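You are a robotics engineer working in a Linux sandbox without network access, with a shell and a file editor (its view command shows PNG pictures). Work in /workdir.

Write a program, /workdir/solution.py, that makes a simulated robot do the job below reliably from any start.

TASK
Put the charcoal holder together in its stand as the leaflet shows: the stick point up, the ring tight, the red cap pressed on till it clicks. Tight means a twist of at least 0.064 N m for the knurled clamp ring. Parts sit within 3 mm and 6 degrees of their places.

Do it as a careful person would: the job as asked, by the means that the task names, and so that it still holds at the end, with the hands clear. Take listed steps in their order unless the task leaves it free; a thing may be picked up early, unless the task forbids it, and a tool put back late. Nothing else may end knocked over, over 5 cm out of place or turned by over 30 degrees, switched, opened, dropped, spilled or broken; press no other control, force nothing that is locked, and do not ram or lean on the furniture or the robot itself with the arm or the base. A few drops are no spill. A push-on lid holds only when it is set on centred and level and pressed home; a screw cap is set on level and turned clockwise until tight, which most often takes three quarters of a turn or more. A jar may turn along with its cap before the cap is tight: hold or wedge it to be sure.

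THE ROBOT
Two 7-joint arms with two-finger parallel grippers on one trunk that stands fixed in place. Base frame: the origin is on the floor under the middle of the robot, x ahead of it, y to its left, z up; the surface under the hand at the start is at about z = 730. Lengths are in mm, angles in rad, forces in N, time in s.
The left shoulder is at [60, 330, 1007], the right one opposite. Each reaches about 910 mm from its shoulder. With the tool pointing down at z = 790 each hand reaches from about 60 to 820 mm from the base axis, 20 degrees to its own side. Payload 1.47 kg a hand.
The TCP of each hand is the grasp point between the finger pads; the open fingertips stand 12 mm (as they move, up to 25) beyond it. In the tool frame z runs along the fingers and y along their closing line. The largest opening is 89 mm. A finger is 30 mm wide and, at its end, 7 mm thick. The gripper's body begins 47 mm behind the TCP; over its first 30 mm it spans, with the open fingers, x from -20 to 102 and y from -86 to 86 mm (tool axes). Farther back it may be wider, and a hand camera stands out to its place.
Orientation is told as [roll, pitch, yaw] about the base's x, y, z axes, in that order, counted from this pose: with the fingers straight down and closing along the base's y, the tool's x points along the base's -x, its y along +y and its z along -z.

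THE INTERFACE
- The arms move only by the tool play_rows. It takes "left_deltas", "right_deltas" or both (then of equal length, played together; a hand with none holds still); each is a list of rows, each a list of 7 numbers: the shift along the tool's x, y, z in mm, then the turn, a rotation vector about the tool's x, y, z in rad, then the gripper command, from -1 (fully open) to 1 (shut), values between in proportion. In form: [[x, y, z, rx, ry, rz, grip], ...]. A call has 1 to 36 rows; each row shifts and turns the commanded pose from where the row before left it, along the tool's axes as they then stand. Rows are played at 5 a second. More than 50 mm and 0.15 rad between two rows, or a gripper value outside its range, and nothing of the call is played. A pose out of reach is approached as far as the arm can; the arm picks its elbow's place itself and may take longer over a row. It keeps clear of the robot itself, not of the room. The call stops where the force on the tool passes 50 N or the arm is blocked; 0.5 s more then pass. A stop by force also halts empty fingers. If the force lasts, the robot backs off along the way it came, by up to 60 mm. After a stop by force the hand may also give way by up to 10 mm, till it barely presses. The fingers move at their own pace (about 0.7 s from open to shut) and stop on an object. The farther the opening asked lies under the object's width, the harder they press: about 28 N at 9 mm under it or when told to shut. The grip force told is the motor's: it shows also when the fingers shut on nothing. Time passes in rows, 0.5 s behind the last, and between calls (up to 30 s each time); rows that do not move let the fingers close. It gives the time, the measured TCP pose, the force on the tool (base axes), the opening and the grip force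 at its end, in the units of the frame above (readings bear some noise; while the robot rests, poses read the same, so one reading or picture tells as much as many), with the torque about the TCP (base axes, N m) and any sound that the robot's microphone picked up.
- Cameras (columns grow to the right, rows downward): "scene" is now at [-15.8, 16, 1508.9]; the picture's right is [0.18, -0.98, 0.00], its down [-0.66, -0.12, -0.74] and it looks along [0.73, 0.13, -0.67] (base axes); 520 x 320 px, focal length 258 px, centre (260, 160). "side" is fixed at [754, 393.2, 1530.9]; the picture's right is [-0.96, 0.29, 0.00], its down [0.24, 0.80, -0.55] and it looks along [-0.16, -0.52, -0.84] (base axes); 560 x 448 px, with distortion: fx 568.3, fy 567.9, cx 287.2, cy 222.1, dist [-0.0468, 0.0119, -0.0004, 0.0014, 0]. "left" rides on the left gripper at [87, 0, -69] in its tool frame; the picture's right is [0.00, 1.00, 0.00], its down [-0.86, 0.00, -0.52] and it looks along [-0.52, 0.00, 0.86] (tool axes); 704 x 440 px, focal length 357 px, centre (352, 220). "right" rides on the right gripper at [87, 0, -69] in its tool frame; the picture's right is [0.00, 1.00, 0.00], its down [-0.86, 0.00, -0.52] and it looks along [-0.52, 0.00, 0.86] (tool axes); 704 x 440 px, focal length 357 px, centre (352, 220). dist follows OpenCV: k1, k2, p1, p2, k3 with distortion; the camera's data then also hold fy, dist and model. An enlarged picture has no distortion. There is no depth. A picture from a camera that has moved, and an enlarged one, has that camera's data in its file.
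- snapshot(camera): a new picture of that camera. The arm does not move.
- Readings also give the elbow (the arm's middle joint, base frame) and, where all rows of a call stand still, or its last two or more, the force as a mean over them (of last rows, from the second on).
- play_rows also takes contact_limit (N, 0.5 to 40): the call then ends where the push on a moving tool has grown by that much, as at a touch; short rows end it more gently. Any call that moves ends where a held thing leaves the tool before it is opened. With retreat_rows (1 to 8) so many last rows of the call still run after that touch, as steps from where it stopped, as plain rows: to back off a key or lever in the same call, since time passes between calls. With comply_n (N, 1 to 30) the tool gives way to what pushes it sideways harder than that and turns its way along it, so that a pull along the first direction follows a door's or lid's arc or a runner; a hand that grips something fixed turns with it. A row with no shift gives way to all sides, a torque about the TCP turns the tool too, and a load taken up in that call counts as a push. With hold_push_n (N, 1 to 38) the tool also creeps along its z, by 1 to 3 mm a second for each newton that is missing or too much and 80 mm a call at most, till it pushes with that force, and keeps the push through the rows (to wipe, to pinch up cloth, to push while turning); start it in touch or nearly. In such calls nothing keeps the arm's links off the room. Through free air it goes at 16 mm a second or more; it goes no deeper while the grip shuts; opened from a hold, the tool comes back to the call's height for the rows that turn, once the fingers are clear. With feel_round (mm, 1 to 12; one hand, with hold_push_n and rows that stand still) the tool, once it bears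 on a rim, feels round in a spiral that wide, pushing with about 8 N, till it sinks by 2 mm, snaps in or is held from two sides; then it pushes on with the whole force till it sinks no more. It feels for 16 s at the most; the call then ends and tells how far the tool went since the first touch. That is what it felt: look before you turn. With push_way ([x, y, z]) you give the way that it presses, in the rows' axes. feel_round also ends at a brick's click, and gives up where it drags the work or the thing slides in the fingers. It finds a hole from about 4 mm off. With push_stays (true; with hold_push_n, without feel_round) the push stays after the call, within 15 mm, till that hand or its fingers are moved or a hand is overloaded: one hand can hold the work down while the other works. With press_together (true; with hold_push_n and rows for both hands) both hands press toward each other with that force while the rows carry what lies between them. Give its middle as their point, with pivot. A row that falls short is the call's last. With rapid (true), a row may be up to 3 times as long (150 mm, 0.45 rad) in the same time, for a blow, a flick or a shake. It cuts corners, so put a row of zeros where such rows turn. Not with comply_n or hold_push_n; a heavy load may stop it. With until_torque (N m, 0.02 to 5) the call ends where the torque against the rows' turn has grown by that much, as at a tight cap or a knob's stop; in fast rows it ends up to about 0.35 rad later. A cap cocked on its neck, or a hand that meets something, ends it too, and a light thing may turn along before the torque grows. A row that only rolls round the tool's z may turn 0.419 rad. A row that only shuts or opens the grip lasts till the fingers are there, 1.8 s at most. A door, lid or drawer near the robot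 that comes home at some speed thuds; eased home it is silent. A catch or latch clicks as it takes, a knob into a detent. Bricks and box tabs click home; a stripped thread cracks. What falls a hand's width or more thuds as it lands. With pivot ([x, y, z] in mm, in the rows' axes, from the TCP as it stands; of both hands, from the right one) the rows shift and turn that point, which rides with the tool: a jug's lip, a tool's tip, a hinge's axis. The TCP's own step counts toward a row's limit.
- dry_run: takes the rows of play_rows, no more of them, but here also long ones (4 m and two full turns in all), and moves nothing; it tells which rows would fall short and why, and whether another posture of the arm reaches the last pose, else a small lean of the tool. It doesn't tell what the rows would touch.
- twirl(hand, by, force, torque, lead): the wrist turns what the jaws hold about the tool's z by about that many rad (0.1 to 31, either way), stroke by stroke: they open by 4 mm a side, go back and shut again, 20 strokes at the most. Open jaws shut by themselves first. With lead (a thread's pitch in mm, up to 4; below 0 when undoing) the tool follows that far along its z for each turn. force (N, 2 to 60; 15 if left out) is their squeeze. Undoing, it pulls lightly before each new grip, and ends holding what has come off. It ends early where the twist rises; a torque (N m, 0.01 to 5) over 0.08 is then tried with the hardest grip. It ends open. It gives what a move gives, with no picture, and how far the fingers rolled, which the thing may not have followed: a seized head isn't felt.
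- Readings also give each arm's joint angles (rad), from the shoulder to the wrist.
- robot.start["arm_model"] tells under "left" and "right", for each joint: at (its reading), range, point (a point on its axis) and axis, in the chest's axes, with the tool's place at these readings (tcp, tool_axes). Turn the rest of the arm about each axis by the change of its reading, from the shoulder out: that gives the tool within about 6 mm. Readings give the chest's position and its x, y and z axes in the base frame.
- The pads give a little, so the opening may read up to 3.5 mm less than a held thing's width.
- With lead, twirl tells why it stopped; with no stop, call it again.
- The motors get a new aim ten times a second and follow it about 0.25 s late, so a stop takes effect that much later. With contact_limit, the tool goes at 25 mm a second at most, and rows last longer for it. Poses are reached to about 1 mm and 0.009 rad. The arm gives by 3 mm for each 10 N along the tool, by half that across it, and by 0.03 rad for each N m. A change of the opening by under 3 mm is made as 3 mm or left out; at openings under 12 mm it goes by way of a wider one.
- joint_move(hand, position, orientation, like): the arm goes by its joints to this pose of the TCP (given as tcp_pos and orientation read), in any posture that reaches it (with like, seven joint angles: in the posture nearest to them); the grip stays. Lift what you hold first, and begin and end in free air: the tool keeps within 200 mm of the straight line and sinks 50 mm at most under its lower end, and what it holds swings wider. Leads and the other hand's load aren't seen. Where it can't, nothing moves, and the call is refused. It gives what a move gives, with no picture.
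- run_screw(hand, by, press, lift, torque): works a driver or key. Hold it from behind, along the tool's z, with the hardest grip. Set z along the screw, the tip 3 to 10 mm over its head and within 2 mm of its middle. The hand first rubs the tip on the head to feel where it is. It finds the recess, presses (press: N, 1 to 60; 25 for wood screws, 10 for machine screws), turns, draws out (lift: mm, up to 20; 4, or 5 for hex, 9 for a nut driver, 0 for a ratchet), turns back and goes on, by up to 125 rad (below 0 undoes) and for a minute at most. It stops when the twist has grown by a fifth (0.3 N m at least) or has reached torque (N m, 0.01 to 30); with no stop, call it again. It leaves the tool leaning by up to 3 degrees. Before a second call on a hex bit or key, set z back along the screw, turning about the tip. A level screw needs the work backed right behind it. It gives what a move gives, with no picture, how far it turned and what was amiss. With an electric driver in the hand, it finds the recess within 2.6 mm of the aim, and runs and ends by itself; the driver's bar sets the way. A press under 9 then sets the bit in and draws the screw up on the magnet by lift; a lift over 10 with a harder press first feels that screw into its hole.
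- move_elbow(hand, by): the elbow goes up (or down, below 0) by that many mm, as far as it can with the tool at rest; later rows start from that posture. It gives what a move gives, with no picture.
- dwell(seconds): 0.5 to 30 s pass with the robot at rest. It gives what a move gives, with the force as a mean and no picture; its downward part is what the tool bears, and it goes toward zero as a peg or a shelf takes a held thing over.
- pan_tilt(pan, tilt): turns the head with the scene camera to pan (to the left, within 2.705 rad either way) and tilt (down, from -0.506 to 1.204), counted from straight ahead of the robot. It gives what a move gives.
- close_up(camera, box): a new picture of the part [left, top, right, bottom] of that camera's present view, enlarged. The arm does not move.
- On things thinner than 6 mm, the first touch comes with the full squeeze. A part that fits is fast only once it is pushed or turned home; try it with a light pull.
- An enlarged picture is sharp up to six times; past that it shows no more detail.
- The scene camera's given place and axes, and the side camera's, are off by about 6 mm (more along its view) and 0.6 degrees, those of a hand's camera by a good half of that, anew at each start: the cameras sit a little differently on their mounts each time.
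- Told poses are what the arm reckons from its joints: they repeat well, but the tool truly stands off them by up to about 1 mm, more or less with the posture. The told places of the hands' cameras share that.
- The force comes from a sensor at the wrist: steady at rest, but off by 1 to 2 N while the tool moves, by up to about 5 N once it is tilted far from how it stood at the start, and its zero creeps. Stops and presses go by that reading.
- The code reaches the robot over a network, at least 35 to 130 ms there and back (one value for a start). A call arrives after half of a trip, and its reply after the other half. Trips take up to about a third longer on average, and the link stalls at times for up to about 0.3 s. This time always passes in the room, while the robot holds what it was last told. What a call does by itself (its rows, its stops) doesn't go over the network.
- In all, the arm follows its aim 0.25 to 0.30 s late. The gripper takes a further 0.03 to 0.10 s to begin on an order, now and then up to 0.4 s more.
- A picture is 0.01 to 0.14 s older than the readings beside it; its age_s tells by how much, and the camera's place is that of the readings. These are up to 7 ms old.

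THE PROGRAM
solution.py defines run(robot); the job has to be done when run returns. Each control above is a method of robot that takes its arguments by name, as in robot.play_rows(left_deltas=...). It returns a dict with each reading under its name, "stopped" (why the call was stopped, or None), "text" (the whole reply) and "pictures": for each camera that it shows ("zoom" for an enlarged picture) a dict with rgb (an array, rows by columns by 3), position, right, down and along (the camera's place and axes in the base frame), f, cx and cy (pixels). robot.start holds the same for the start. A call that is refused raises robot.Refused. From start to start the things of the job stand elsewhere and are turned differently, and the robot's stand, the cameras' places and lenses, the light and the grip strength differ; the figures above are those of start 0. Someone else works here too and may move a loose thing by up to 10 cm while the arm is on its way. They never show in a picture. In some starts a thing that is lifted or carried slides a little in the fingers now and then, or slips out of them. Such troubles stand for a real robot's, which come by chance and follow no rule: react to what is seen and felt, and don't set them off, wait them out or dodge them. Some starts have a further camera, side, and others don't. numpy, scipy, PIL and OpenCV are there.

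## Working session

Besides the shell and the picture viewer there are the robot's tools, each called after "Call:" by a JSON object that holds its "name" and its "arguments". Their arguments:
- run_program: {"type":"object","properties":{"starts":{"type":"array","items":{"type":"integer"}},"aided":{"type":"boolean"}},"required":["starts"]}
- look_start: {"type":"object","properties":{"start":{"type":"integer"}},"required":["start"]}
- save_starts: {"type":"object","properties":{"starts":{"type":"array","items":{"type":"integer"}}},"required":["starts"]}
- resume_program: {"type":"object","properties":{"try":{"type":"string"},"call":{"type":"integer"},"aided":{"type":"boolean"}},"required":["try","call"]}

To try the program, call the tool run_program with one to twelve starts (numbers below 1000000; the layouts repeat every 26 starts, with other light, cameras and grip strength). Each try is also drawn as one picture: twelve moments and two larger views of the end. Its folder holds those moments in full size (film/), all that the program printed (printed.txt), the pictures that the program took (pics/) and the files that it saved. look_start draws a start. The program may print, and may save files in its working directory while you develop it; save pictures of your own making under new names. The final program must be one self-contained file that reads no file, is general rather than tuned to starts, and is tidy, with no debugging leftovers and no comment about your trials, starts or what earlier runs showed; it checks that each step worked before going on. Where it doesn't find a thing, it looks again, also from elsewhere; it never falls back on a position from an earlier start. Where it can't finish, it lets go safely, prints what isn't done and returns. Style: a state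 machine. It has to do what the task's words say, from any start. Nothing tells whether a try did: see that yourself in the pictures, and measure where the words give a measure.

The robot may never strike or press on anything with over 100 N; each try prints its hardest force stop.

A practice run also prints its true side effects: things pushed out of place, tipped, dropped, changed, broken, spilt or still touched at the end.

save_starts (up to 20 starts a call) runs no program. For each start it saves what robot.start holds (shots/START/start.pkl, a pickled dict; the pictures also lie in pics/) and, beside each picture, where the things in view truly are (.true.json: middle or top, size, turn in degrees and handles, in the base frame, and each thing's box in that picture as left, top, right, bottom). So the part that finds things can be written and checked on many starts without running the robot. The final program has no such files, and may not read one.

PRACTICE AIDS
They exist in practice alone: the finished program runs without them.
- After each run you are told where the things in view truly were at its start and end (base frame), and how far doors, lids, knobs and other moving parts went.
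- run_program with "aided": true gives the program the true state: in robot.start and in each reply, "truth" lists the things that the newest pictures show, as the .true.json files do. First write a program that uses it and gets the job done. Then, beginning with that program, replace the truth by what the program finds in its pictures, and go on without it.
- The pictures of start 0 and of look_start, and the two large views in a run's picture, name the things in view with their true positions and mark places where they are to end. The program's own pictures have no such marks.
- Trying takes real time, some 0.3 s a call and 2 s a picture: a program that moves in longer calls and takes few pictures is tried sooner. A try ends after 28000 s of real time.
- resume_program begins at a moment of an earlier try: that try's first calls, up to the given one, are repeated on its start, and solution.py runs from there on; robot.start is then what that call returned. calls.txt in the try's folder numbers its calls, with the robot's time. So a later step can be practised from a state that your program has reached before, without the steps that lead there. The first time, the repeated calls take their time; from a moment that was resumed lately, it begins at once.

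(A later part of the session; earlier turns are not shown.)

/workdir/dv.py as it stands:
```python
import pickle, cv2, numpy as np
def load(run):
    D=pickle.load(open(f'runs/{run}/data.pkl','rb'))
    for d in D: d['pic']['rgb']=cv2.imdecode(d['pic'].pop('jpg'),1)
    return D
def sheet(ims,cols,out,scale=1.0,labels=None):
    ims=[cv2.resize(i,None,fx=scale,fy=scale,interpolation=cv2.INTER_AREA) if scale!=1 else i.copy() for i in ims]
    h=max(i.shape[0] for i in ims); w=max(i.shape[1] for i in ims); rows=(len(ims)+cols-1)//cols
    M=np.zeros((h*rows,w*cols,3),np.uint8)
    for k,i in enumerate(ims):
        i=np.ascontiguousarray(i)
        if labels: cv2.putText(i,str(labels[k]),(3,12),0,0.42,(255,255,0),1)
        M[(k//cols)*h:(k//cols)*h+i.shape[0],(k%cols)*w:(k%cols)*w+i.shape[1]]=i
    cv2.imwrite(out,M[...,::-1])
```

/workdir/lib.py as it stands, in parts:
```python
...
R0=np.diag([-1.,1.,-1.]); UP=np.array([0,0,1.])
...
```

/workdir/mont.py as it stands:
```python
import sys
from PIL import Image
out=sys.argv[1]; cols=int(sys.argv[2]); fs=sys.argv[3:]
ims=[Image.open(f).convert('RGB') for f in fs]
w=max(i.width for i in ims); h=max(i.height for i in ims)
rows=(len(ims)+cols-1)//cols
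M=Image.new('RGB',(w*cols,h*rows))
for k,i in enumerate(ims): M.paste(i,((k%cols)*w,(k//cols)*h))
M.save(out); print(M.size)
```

View /workdir/tmp/s.png

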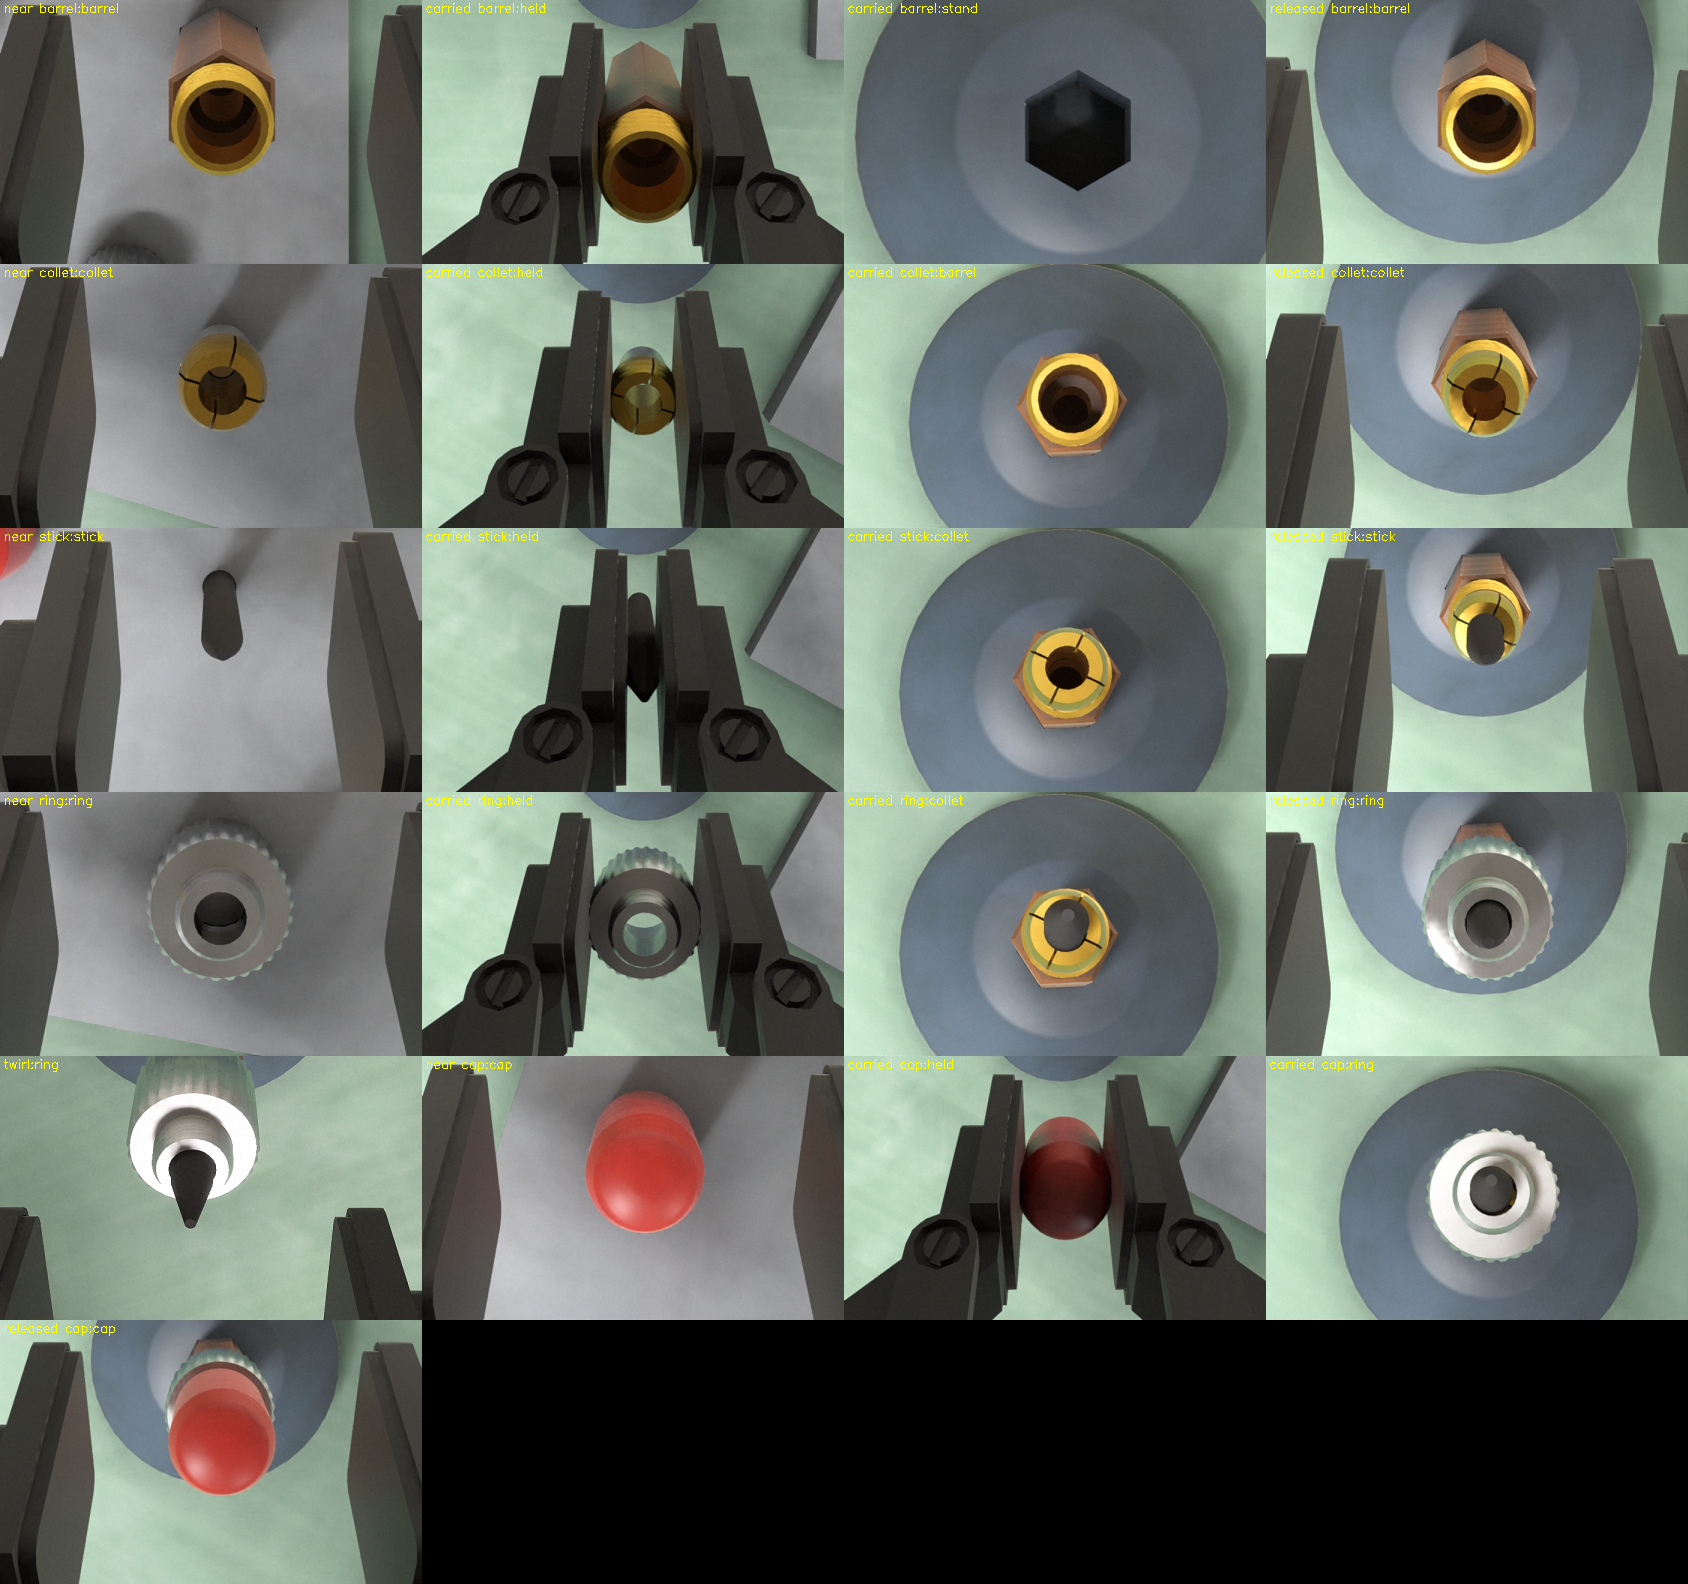

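```bash
cd /workdir && ls runs/006_start0/pics | head -40; ls runs/007_start0/pics/*zoom*.png; python mont.py tmp/s.png 2 runs/006_start0/pics/009_zoom.png runs/006_start0/pics/01[0-3]_zoom.png runs/007_start0/pics/070_zoom.png runs/007_start0/pics/100_zoom.png runs/007_start0/pics/124_zoom.png; python -c "
import pickle,numpy as np
s=pickle.load(open('shots/0/start.pkl','rb'))
print(np.array(s['arm_model']['left']['range'])); print(np.array(s['arm_model']['left']['point'])); print(s.keys())"
```

```text
000_left.json
000_left.png
000_right.json
000_right.png
000_scene.json
000_scene.png
000_side.json
000_side.png
008_right.json
008_right.png
009_zoom.json
009_zoom.png
010_zoom.json
010_zoom.png
011_zoom.json
011_zoom.png
012_zoom.json
012_zoom.png
013_zoom.json
013_zoom.png
018_right.json
018_right.png
020_right.json
020_right.png
022_right.json
022_right.png
026_right.json
026_right.png
028_right.json
028_right.png
030_right.json
030_right.png
031_side.json
031_side.png
032_zoom.json
032_zoom.png
043_right.json
043_right.png
044_side.json
044_side.png
runs/007_start0/pics/046_zoom.png
runs/007_start0/pics/051_zoom.png
runs/007_start0/pics/055_zoom.png
runs/007_start0/pics/070_zoom.png
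runs/007_start0/pics/080_zoom.png
runs/007_start0/pics/084_zoom.png
runs/007_start0/pics/086_zoom.png
runs/007_start0/pics/100_zoom.png
runs/007_start0/pics/118_zoom.png
runs/007_start0/pics/122_zoom.png
runs/007_start0/pics/124_zoom.png
(1408, 1760)
[[-3.05433  3.05433]
 [-2.02458  2.05949]
 [-3.05433  3.05433]
 [-0.05236  3.15905]
 [-3.05433  3.05433]
 [-1.65806  3.10669]
 [-3.05433  3.05433]]
[[ 60.  330.    0. ]
 [ 60.  330.    0. ]
 [ 98.8 491.4 241.5]
 [145.4 468.4 249.3]
 [432.  267.7 219.8]
 [432.  267.7 219.8]
 [488.4 216.7 122.8]]
dict_keys(['stopped', 'text', 'time_s', 'left_tcp_pos', 'left_orientation', 'left_ft_force', 'left_wrist_torque', 'left_width', 'left_grip_force', 'left_joint angles', 'left_elbow', 'right_tcp_pos', 'right_orientation', 'right_ft_force', 'right_wrist_torque', 'right_width', 'right_grip_force', 'right_joint angles', 'right_elbow', 'chest position', 'chest axes', 'head pan, tilt', 'pictures', 'arm_model'])
```

View /workdir/tmp/s.png

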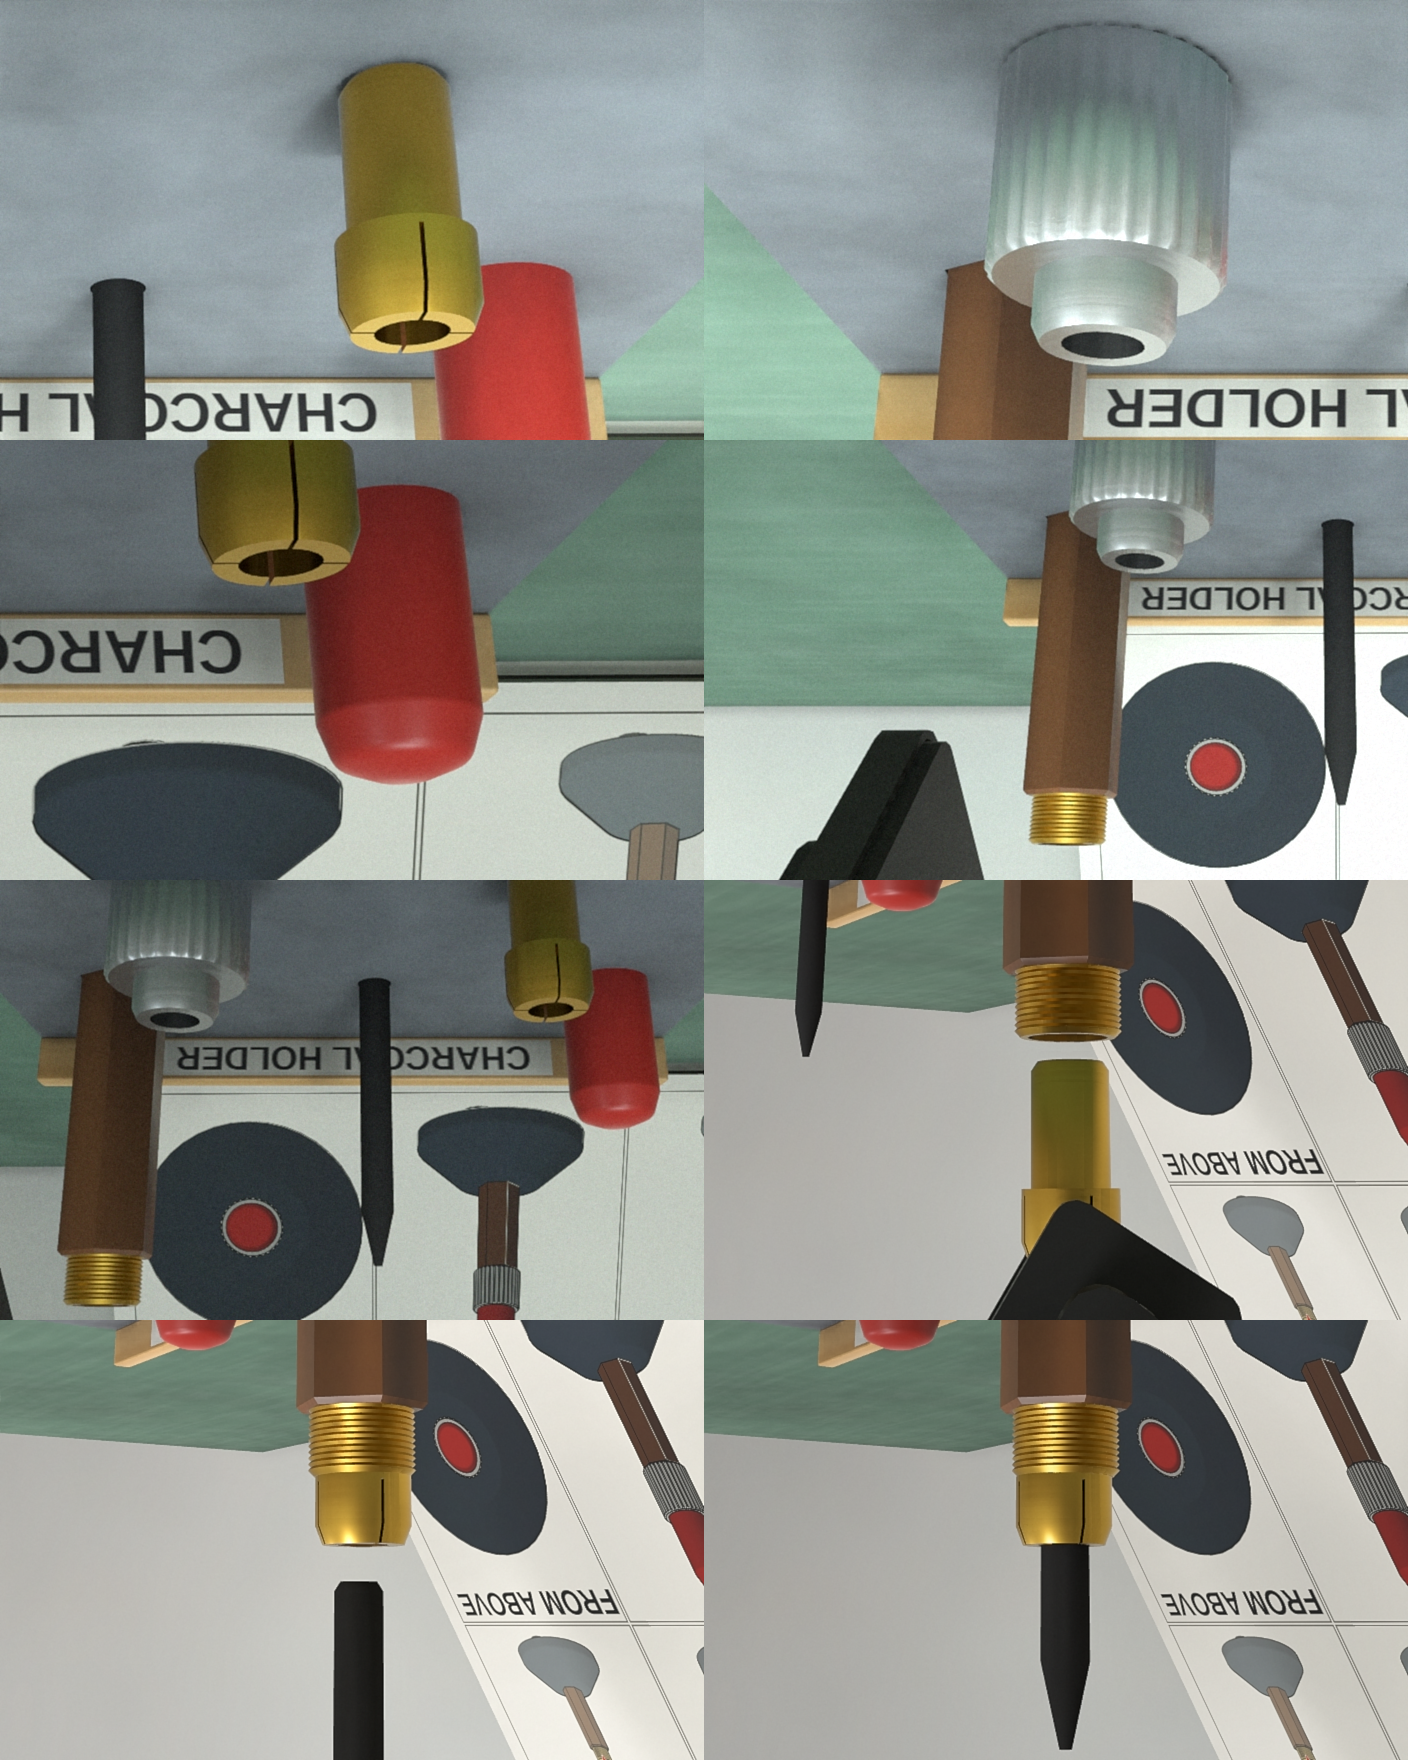

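```bash
cd /workdir && python -c "
import pickle,numpy as np
from lib import *
for i in range(13):
    s=pickle.load(open(f'shots/{i}/start.pkl','rb'))
    o=[]
    for h in ('left','right'):
        c=s['pictures'][h]; R=Rot.from_euler('xyz',s[h+'_orientation']).as_matrix()@R0
        o.append((c['rgb'].shape[:2],round(c['f'],1),c['cx'],c['cy'],'dist' in c,np.round(R.T@(np.array(c['position'])-s[h+'_tcp_pos']),1),np.round(R.T@c['along'],3)*1000))
    print(i,*o[0],'|',*o[1][1:],list(s['pictures']), 'dist' in s['pictures']['scene'])
print({k:v for k,v in c.items() if k!='rgb'})
from dv import *
D=load('017_start8')
for i in (2,3): print({k:v for k,v in D[i]['pic'].items() if k!='rgb'},D[i]['pose'])
"
```

```text
0 (440, 704) 357.1 352.0 220.0 False [ 86.6   0.1 -69.2] [-518.   -0.  855.] | 357.1 352.0 220.0 False [ 87.    0.5 -69.6] [-517.    1.  856.] ['scene', 'right', 'left', 'side'] False
1 (440, 704) 357.1 352.0 220.0 False [ 87.    0.  -69.4] [-517.    1.  856.] | 357.1 352.0 220.0 False [ 87.2  -0.2 -69.8] [-516.    1.  857.] ['scene', 'right', 'left', 'side'] False
2 (440, 704) 357.1 352.0 220.0 False [ 86.5  -0.4 -69.4] [-519.    1.  855.] | 357.1 352.0 220.0 False [ 86.1   0.7 -69.6] [-517.   -0.  856.] ['scene', 'right', 'left', 'side'] False
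3 (440, 704) 357.1 352.0 220.0 False [ 86.5   0.2 -69.2] [-515.    1.  857.] | 357.1 352.0 220.0 False [ 87.8  -0.2 -69.6] [-516.    0.  857.] ['scene', 'right', 'left', 'side'] False
4 (440, 704) 357.1 352.0 220.0 False [ 87.2   0.2 -69.5] [-518.    0.  855.] | 357.1 352.0 220.0 False [ 87.1  -1.  -69.9] [-518.    0.  855.] ['scene', 'right', 'left', 'side'] False
5 (440, 704) 357.1 352.0 220.0 False [ 86.8   0.  -69.1] [-516.    0.  856.] | 357.1 352.0 220.0 False [ 86.6  -0.9 -69.5] [-516.    2.  856.] ['scene', 'right', 'left', 'side'] False
6 (440, 704) 357.1 352.0 220.0 False [ 86.4   0.1 -69. ] [-517.   -0.  856.] | 357.1 352.0 220.0 False [ 87.1   0.6 -69.5] [-516.   -0.  856.] ['scene', 'right', 'left', 'side'] False
7 (440, 704) 357.1 352.0 220.0 False [ 86.7   0.1 -69.3] [-516.   -1.  856.] | 357.1 352.0 220.0 False [ 86.7   1.  -69.3] [-516.   -1.  856.] ['scene', 'right', 'left', 'side'] False
8 (440, 704) 357.1 352.0 220.0 False [ 86.7   0.  -69.3] [-517.   -1.  856.] | 357.1 352.0 220.0 False [ 86.5  -0.7 -69.7] [-518.   -1.  856.] ['scene', 'right', 'left', 'side'] False
9 (440, 704) 357.1 352.0 220.0 False [ 86.8  -0.2 -69.2] [-517.   -1.  856.] | 357.1 352.0 220.0 False [ 86.5  -0.4 -69.5] [-517.   -2.  856.] ['scene', 'right', 'left', 'side'] False
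10 (440, 704) 357.1 352.0 220.0 False [ 86.8  -0.3 -69.3] [-515.   -2.  857.] | 357.1 352.0 220.0 False [ 85.9  -0.3 -69.5] [-516.   -1.  857.] ['scene', 'right', 'left', 'side'] False
11 (440, 704) 357.1 352.0 220.0 False [ 86.9   0.  -69.1] [-517.   -0.  856.] | 357.1 352.0 220.0 False [ 86.3   0.7 -69.7] [-517.   -0.  856.] ['scene', 'right', 'left', 'side'] False
12 (440, 704) 357.1 352.0 220.0 False [ 86.5   0.4 -69.4] [-517.    0.  856.] | 357.1 352.0 220.0 False [ 87.    0.3 -69.7] [-518.   -0.  855.] ['scene', 'right', 'left', 'side'] False
{'position': array([ 344.9, -163.8, 1089.5]), 'right': array([-0.,  1., -0.]), 'down': array([0.86, 0.  , 0.52]), 'along': array([ 0.52,  0.  , -0.86]), 'f': 357.1, 'cx': 352.0, 'cy': 220.0, 'age_s': 0.118}
{'position': array([ 688.1,   21.8, 1095.9]), 'right': array([-0.44, -0.9 ,  0.  ]), 'down': array([-0.9 ,  0.44, -0.01]), 'along': array([ 0.01, -0.01, -1.  ]), 'f': 357.1, 'cx': 352.0, 'cy': 220.0, 'age_s': 0.029} (array([654.6,  38.1, 992. ]), array([[ 0.77, -0.44,  0.47],
       [-0.37, -0.9 , -0.23],
       [ 0.52,  0.  , -0.85]]))
{'position': array([ 688.1,   21.8, 1095.9]), 'right': array([-0.44, -0.9 ,  0.  ]), 'down': array([-0.9 ,  0.44, -0.01]), 'along': array([ 0.01, -0.01, -1.  ]), 'f': 2909.4, 'cx': 368.3, 'cy': 220.0, 'age_s': 0.042} (array([654.6,  38.1, 992. ]), array([[ 0.77, -0.44,  0.47],
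       [-0.37, -0.9 , -0.23],
       [ 0.52,  0.  , -0.85]]))
```

```bash
cd /workdir && python -c "
import pickle,numpy as np
from lib import *
from dv import *
for run in ('017_start8','017_start9'):
  D=load(run)
  for d in D:
    if ':' in d['tag'] or d['hand']=='scene': continue
    c=d['pic']; p,R=d['pose']
    C=np.array([c['right'],c['down'],c['along']]).T
    N=np.array([[0,1,0],[-0.855,0,-0.519],[-0.519,0,0.855]]).T
    print(d['tag'],d['hand'],R.T@(c['position']-p),Rot.from_matrix(R.T@C@N.T).as_rotvec()*1000,d['width'])
np.set_printoptions(precision=6); print(c['right'],c['position'])
" | head -90
```

```text
overview left [ 86.46  -0.14 -69.51] [-1.68  2.06 -1.67] 88.7
cal left [ 86.21   0.11 -68.93] [-1.88  1.86 -0.49] 88.7
cal left [ 86.55   0.17 -69.51] [-1.61  1.68 -0.03] 88.7
cal left [ 86.66   0.05 -69.52] [ 0.4   2.18 -2.82] 88.7
cal left [ 86.52  -0.03 -69.17] [-0.31  3.36 -1.19] 88.7
cal left [ 86.67  -0.24 -69.5 ] [-1.36  3.07 -0.42] 88.7
overview right [ 87.21   0.93 -69.34] [-0.95  1.26 -1.01] 88.7
cal right [ 87.12   0.48 -69.63] [-1.51  1.4  -1.46] 88.7
cal right [ 86.66   0.48 -69.64] [-0.21  1.03 -1.79] 88.7
cal right [ 87.03   0.57 -69.29] [-2.22  2.79 -1.15] 88.7
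cal right [ 87.19   0.78 -68.94] [-0.99  2.02 -0.9 ] 88.7
cal right [ 86.82   0.78 -69.07] [-2.89  1.35 -0.2 ] 88.7
over barrel right [ 86.37  -0.3  -68.79] [ 1.25  0.57 -3.45] 43.9
near barrel right [ 86.94   0.5  -68.75] [-2.01  1.16 -0.92] 43.9
gripped barrel right [ 86.89   0.84 -69.25] [-0.12  1.26 -1.11] 20.1
carried barrel right [ 87.1    0.43 -69.51] [ 1.39  1.09 -2.03] 20.1
placed right [ 87.15   0.71 -69.09] [-0.93  1.84 -0.58] 20.1
released barrel right [ 87.19   0.58 -69.12] [-1.01  1.46 -2.11] 40.1
over collet right [ 87.16   1.   -69.58] [-1.22  2.05 -0.12] 40.1
near collet right [ 86.86   0.84 -69.41] [-1.47  1.65 -0.27] 40.1
gripped collet right [ 86.83   0.77 -69.55] [-0.97  2.23 -0.89] 15.6
carried collet right [ 86.46   1.1  -69.35] [ 0.3   1.16 -0.96] 15.6
placed right [ 86.8    0.74 -69.68] [-0.82  0.36 -1.47] 15.6
released collet right [ 86.77   0.83 -69.51] [-0.61  0.84 -1.66] 36.4
over stick right [ 87.03   0.83 -69.66] [-0.95  2.98 -0.22] 32.3
near stick right [ 86.89   1.1  -69.74] [-0.92  2.14 -0.66] 32.3
gripped stick right [ 86.95   0.64 -69.27] [-0.03  0.78 -2.36] 8.2
carried stick right [ 86.74   0.98 -69.54] [ 0.93 -0.13 -0.66] 8.2
placed right [ 86.75   0.78 -69.27] [-0.75  1.06 -1.5 ] 8.2
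released stick right [ 86.64   0.62 -69.37] [-1.07  0.1  -0.39] 27.5
over ring right [ 87.04   0.7  -69.3 ] [-2.07  1.03 -1.18] 50.3
near ring right [ 87.12   0.68 -69.61] [-2.02  1.42 -0.84] 50.3
gripped ring right [ 86.77   0.45 -69.35] [-1.89  1.21 -1.12] 26.9
carried ring right [ 86.53  -0.9  -69.74] [ 0.57  1.54 -2.7 ] 26.9
placed right [ 86.59   0.61 -70.03] [-0.73  2.21 -1.65] 26.9
released ring right [ 86.91   0.7  -69.63] [-1.3   1.03 -1.3 ] 45.6
twirl left [ 86.1   -0.13 -68.63] [-2.09  1.03 -0.31] 44.5
over cap right [ 86.66   0.12 -69.2 ] [-0.53  0.7  -2.49] 45.6
near cap right [ 86.49   0.65 -69.49] [-0.39  1.98 -0.94] 45.6
gripped cap right [ 87.     0.8  -69.41] [-0.25  2.22 -0.85] 21.8
carried cap right [ 86.81   0.83 -69.47] [-0.76  0.4  -0.86] 21.8
placed right [ 86.65   0.83 -69.54] [-2.16  1.64 -0.82] 21.8
released cap right [ 86.78   0.75 -69.75] [-1.32  0.88 -0.4 ] 42.5
overview left [ 86.72  -0.12 -69.54] [-2.44  1.56 -1.31] 88.7
cal left [ 86.23  -0.05 -69.42] [-1.49  3.44 -0.93] 88.7
cal left [ 86.97   0.05 -69.29] [-0.68  1.75 -1.02] 88.7
cal left [ 86.66   0.16 -69.71] [ 0.8   1.98 -1.87] 88.7
cal left [ 86.32  -0.06 -69.37] [-1.61  3.2  -0.62] 88.7
cal left [ 86.5   -0.03 -69.4 ] [-1.02  3.06 -0.61] 88.7
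overview right [ 87.09   1.22 -69.53] [-0.92  1.06  0.37] 88.7
cal right [ 86.48   0.66 -69.73] [-0.59  1.49 -1.13] 88.7
cal right [ 85.88   0.66 -69.6 ] [-0.73  0.69  0.3 ] 88.7
cal right [ 86.71   0.73 -69.48] [ 0.58  1.23 -1.49] 88.7
cal right [ 86.66   0.2  -69.26] [-0.99  2.3  -0.64] 88.7
cal right [ 86.65   0.51 -69.34] [-0.56  2.02 -0.55] 88.7
over barrel left [ 86.95  -0.49 -69.13] [-0.32  1.86 -0.41] 43.9
near barrel left [ 85.76  -0.19 -68.91] [ 0.05  1.06 -0.25] 43.9
gripped barrel left [ 86.48  -0.03 -68.94] [-1.87  1.76 -0.96] 20.0
carried barrel left [ 86.94   0.91 -69.17] [-1.69  2.    0.41] 20.0
placed left [ 86.64  -0.38 -69.61] [-0.74  2.12 -1.31] 20.0
released barrel left [ 86.89   0.01 -69.77] [-0.44  3.67 -1.13] 40.0
over collet left [ 87.81   0.61 -69.92] [-2.47  2.24 -0.44] 40.0
near collet left [ 86.48   0.15 -69.29] [-0.9   3.29 -0.51] 40.0
gripped collet left [ 86.55   0.06 -69.49] [-0.6   3.06 -0.41] 15.7
carried collet left [ 86.68   1.87 -69.45] [-2.65  1.75  1.57] 15.7
placed left [ 86.51  -0.2  -69.21] [-1.88  1.86 -0.23] 15.7
released collet left [ 86.49  -0.06 -69.23] [-1.98  1.65 -0.26] 35.6
over stick left [ 86.74   2.04 -69.62] [-3.74  3.95  1.09] 31.7
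near stick left [ 86.66  -0.07 -69.37] [-0.96  3.63 -1.14] 31.7
gripped stick left [ 86.58  -0.01 -69.14] [-2.09  2.67 -1.09] 7.9
carried stick left [ 86.7    0.03 -69.5 ] [-0.7   3.35 -0.95] 7.9
placed left [ 86.53  -0.11 -69.48] [-1.31  2.96 -0.2 ] 7.9
released stick left [ 86.86  -0.07 -70.38] [ 0.13  4.32 -1.54] 27.5
over ring left [ 86.6   -0.13 -69.37] [-1.76  1.87 -0.79] 50.4
near ring left [ 86.47  -0.08 -69.33] [-1.42  1.65 -0.55] 50.4
gripped ring left [ 86.59   0.07 -69.41] [-0.33  2.58 -0.88] 26.8
carried ring left [ 86.56  -0.22 -69.26] [-1.91  2.1  -0.76] 26.8
placed left [ 86.58  -0.07 -69.48] [-0.85  2.15 -1.62] 26.8
released ring left [ 86.58   0.14 -69.35] [-1.48  1.48 -0.81] 45.5
twirl left [ 86.26  -0.09 -69.1 ] [-1.52  2.69 -0.51] 45.5
over cap left [ 85.47   1.13 -68.74] [-9.24  1.95  0.83] 46.8
near cap left [ 86.57  -0.01 -69.5 ] [-1.51  1.67 -0.17] 46.8
gripped cap left [ 86.57  -0.01 -69.5 ] [-1.16  1.98 -0.73] 21.6
carried cap left [ 86.44  -0.11 -69.21] [-1.16  2.46 -0.26] 21.6
placed left [ 86.37   0.01 -69.26] [-1.22  2.18 -0.59] 21.6
released cap left [ 86.71   0.12 -69.27] [-1.63  2.39 -0.71] 42.5
[-0.1631 -0.9866  0.0018] [ 741.3  216.5 1033.6]
```

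```bash
cd /workdir && cat > vis.py <<'EOF'
import math
import numpy as np, cv2
from scipy.spatial.transform import Rotation as Rot
UP=np.array([0,0,1.])
def turn(v): return Rot.from_rotvec(v).as_matrix()
def rz(a): return turn([0,0,a])
def unit(v): return v/np.maximum(np.linalg.norm(v,axis=-1,keepdims=True),1e-9)
FLATS=np.array([[math.cos(a),math.sin(a)] for a in (0,math.pi/3,2*math.pi/3)])
class Shape:
    def __init__(s,outer,bore=(),hex_to=0,hex_bore=False):
        s.outer=np.array(outer,float); s.bore=np.array(bore,float).reshape(-1,3); s.hex_to=hex_to; s.hex_bore=hex_bore
        s.height=s.outer[-1,0]; s.radius=s.outer[:,1].max()
    def solid(s,P):
        z=P[...,2]; rnd=np.hypot(P[...,0],P[...,1]); hx=np.abs(P[...,:2]@FLATS.T).max(-1)
        ins=(z>0.1)&(z<s.height-0.1)&(np.where(z<s.hex_to,hx,rnd)<np.interp(z,s.outer[:,0],s.outer[:,1])-0.15)
        if len(s.bore): ins&=(hx if s.hex_bore else rnd)>np.interp(z,s.bore[:,0],s.bore[:,1],left=-1,right=-1)+0.15
        return ins
    def edges(s,eye,gap):
        P=[];T=[];I=[]
        def line(a,b,i):
            n=max(1,round(np.linalg.norm(b-a)/gap)); P.append(a+np.outer((np.arange(n)+.5)/n,b-a)); T.append(np.tile(unit(b-a),(n,1))); I.append(np.full(n,i))
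        ang=math.pi/6+np.arange(7)*math.pi/3
        corner=np.c_[np.cos(ang),np.sin(ang),np.zeros(7)]/math.cos(math.pi/6)
        for k,(z,r,sharp) in enumerate([*s.outer,*s.bore]):
            if not sharp: continue
            if (z<=s.hex_to and s.hex_to>0 and r>9.2 if k<len(s.outer) else s.hex_bore):
                for a,b in zip(corner,corner[1:]): line(a*r+UP*z,b*r+UP*z,k)
            else:
                a=np.linspace(0,2*math.pi,max(8,round(2*math.pi*r/gap)),endpoint=False)
                P.append(np.c_[r*np.cos(a),r*np.sin(a),np.full(len(a),z)]); T.append(np.c_[-np.sin(a),np.cos(a),0*a]); I.append(np.full(len(a),k))
        for k,((z0,r0,_),(z1,r1,_)) in enumerate(zip(s.outer,s.outer[1:])):
            if z1-z0<1.5: continue
            if z1<=s.hex_to:
                for c in corner[:6]: line(c*r0+UP*z0,c*r1+UP*z1,100+k)
                continue
            c=(r0+(r1-r0)/(z1-z0)*(eye[2]-z0))/max(1e-6,math.hypot(eye[0],eye[1]))
            if abs(c)<1:
                for sg in (1,-1):
                    a=math.atan2(eye[1],eye[0])+sg*math.acos(c); d=np.array([math.cos(a),math.sin(a),0])
                    line(d*r0+UP*z0,d*r1+UP*z1,100+k)
        return np.vstack(P),np.vstack(T),np.concatenate(I)
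SHAPES={
 'stand':Shape([(0,46,1),(8,46,1),(30,24,0),(36,17,0)],[(8,10.3,0),(35,10.3,0),(36,11.5,1)],hex_bore=True),
 'barrel':Shape([(0,9.3,1),(1,10,0),(81,10,1),(82,9.3,0),(82.1,9,0),(93.3,9,1),(94,8.3,1)],[(60,6.9,0),(94,6.9,1)],hex_to=82),
 'collet':Shape([(0,5.7,1),(1,6.5,1),(19.99,6.5,0),(20,8,1),(28,8,1),(31,6.8,1)],[(0,4.3,1),(31,4.3,1)]),
 'stick':Shape([(0,3,1),(1,4,1),(72,4,0),(86,1,1)]),
 'ring':Shape([(0,13.3,1),(24,13.3,1),(24.01,8,1),(32,8,1),(33,7,1)],[(0,9.5,1),(20,9.5,0),(24,4.6,0),(33,4.6,1)]),
 'cap':Shape([(0,11,1),(30,11,1),(36,8.5,0),(38,4,0)],[(0,8.5,1),(30,8.5,0)]),
}
STEPS=np.geomspace(0.4,120,48)
class Body:
    def __init__(s,name,p,R=np.eye(3)): s.name=name; s.shape=SHAPES[name]; s.p=np.array(p,float); s.R=R
    @property
    def axis(s): return s.R[:,2]
    def point(s,z): return s.p+s.axis*z
    def solid(s,P): return s.shape.solid((P-s.p)@s.R)
    def moved(s,d,w=(0,0,0),about=None):
        c=s.p if about is None else about; Q=turn(w)
        return Body(s.name,c+Q@(s.p-c)+d,Q@s.R)
class View:
    def __init__(s,pic,fix=None):
        s.rgb=pic['rgb']; s.f=pic['f']; s.c=np.array([pic['cx'],pic['cy']])-0.5
        s.p=np.array(pic['position'],float); s.R=Rot.from_matrix(np.array([pic['right'],pic['down'],pic['along']]).T).as_matrix()
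        if fix is not None: s.p=s.p+s.R@fix[:3]; s.R=s.R@turn(fix[3:])
        s.size=np.array(s.rgb.shape[1::-1]); s.maps={}
    def project(s,P):
        q=(P-s.p)@s.R
        return s.c+s.f*q[...,:2]/np.maximum(q[...,2:],1)
    def scale(s,P): return s.f/((P-s.p)@s.R[:,2])
    def tensor(s,sigma):
        sigma=max(0.7,round(2**(round(2*math.log2(sigma))/2),2))
        if sigma not in s.maps:
            im=cv2.GaussianBlur(np.log(s.rgb.astype(np.float32)+20),(0,0),sigma)
            gx=cv2.Sobel(im,-1,1,0)*(sigma/8); gy=cv2.Sobel(im,-1,0,1)*(sigma/8)
            s.maps[sigma]=np.dstack([(gx*gx).sum(2),(gy*gy).sum(2),(gx*gy).sum(2)])
        return s.maps[sigma]
    def outline(s,body,gap,others=(),floor=-1e9):
        P,T,I=body.shape.edges((s.p-body.p)@body.R,gap)
        P=body.p+P@body.R.T; T=T@body.R.T
        u=s.project(P); ok=(u>3).all(1)&(u<s.size-4).all(1)&(P[:,2]>floor)
        P,T,I,u=P[ok],T[ok],I[ok],u[ok]
        rays=P[:,None]+unit(s.p-P)[:,None]*STEPS[:,None]
        ok=np.ones(len(P),bool)
        for b in (body,*others): ok&=~b.solid(rays).any(1)
        P,T,I,u=P[ok],T[ok],I[ok],u[ok]
        t=s.project(P+0.1*T)-u; w=np.linalg.norm(t,axis=1)/(0.1*s.scale(P)); t=unit(t)
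        return P,u,np.c_[t[:,1],-t[:,0]],np.minimum(w,1),I
    def sample(s,M,u):
        u=u.astype(np.float32); return cv2.remap(M,u[...,0],u[...,1],cv2.INTER_LINEAR,borderValue=0)
    def match(s,P,u,n,reach):
        k=s.scale(P).mean(); span=max(2.0,reach*k); M=s.tensor(span/6)
        o=np.linspace(-span,span,25); S=s.sample(M,u[:,None]+n[:,None]*o[:,None])
        nx,ny=n[:,:1],n[:,1:]
        e=np.sqrt(np.maximum((S[...,0]-S[...,1])*(nx*nx-ny*ny)+4*S[...,2]*nx*ny,0))
        peak=np.zeros_like(e,bool); peak[:,1:-1]=(e[:,1:-1]>e[:,:-2])&(e[:,1:-1]>=e[:,2:])
        q=peak*e/(e+0.05)*np.exp(-(o/span)**2*1.5); j=np.clip(q.argmax(1),1,len(o)-2); i=np.arange(len(P))
        a,b,c=e[i,j-1],e[i,j],e[i,j+1]
        off=o[j]+(o[1]-o[0])*np.clip(0.5*(a-c)/np.minimum(a-2*b+c,-1e-9),-.5,.5)
        strength=peak[i,j]*b*b/(b*b+0.02**2)
        g=unit(np.c_[n,-((u-s.c)*n).sum(1)/s.f])@s.R.T
        return g,off/s.scale(P)/np.sqrt(1+(((u-s.c)*n).sum(1)/s.f)**2),strength
    def draw(s,body,others=(),floor=-1e9,im=None,col=(0,255,255),gap=1.0):
        im=s.rgb.copy() if im is None else im
        for x,y in s.outline(body,gap,others,floor)[1]: cv2.circle(im,(int(x*16),int(y*16)),14,col,-1,cv2.LINE_AA,4)
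        return im
def fit(views,body,sigma,axes=np.eye(3),others=(),floor=-1e9,reaches=(3,3,2,1.2,0.8,0.5,0.5,0.4),about=None):
    x=np.zeros(6); sigma=np.array(sigma,float); c=body.p if about is None else about; b=body
    for reach in reaches:
        H=np.eye(6); v=-x.copy(); good=total=0
        for view in views:
            P,u,n,w,_=view.outline(b,0.7,others,floor)
            if len(P)<5: continue
            g,r,st=view.match(P,u,n,reach)
            J=np.c_[g@axes,np.cross(P-c,g)@axes]*sigma; W=w*st/(1+(r/(0.4*reach))**2)/(0.5+0.5*reach)**2
            H+=J.T@(J*W[:,None]); v+=J.T@(W*r)
            good+=(w*st*np.exp(-(r/max(0.25,0.6/view.scale(c)))**2)).sum(); total+=w.sum()
        x=x+np.linalg.solve(H,v); d=x*sigma
        b=body.moved(axes@d[:3],axes@d[3:],c)
    return b,good/max(total,1)
EOF
cat > t1.py <<'EOF'
from dv import *; from vis import *; import sys
def tb(d,n):
    t=d['truth'][n]; return Body(n,[*t['centre'][:2],t['foot_top_z'][0]],rz(math.radians(t['yaw'])))
if __name__=='__main__':
    D=load(sys.argv[1]); ims=[];L=[]
    for d in D:
        if ':' not in d['tag'] or 'held' in d['tag']: continue
        n=d['tag'].split(':')[1]; v=View(d['pic']); b=tb(d,n)
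        others=[tb(d,m) for m in SHAPES if m!=n and np.hypot(*(tb(d,m).p-b.p)[:2])<5]
        b2,q=fit([v],b,[5,5,1,0,0,0.02],others=others,floor=748 if d['tag'].startswith('near') else 0,reaches=(5,5,4,3,2,1.2,0.8,0.5,0.5))
        print(d['tag'],np.round(b2.p-b.p,2),round(q,2))
        ims.append(v.draw(b2,others)); L.append(d['tag'])
    sheet(ims[3:],4,'tmp/s.png',0.65,L[3:])
EOF
python t1.py 017_start8
```

```text
cal:stand [ 2.87  0.76 -0.29] 0.16
cal:stand [ 1.59  2.85 -0.05] 0.23
cal:stand [ 4.49 -0.53  0.43] 0.44
cal:stand [ 3.47 -1.79  0.2 ] 0.32
cal:stand [2.57 1.28 0.16] 0.27
cal:barrel [-0.2  -0.98 -1.01] 0.58
cal:barrel [ 0.57 -0.87 -0.53] 0.47
cal:barrel [ 0.91 -1.38 -0.81] 0.51
cal:barrel [-0.27 -1.52 -1.23] 0.51
cal:barrel [ 0.37 -1.39 -1.37] 0.48
near barrel:barrel [ 0.29 -1.59 -0.91] 0.56
carried barrel:stand [-0.09 -0.31 -0.56] 0.38
released barrel:barrel [ 0.55 -1.41  0.06] 0.4
near collet:collet [ 1.27 -1.32 -1.07] 0.57
carried collet:barrel [ 0.8  -1.65 -0.61] 0.49
released collet:collet [ 0.3  -1.09 -0.65] 0.72
near stick:stick [ 1.11 -1.48 -0.1 ] 0.72
carried stick:collet [-0.39 -1.33 -0.5 ] 0.75
released stick:stick [ 1.01 -1.47 -0.01] 0.69
near ring:ring [ 1.18 -1.45 -1.12] 0.55
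carried ring:collet [-0.69 -0.54  0.05] 0.37
released ring:ring [ 0.92 -1.59 -0.72] 0.47
twirl:ring [0.8  0.75 0.04] 0.19
near cap:cap [ 0.77 -1.56 -1.18] 0.54
carried cap:ring [ 0.49 -1.87 -0.8 ] 0.69
released cap:cap [ 0.93 -1.63 -0.95] 0.4
```

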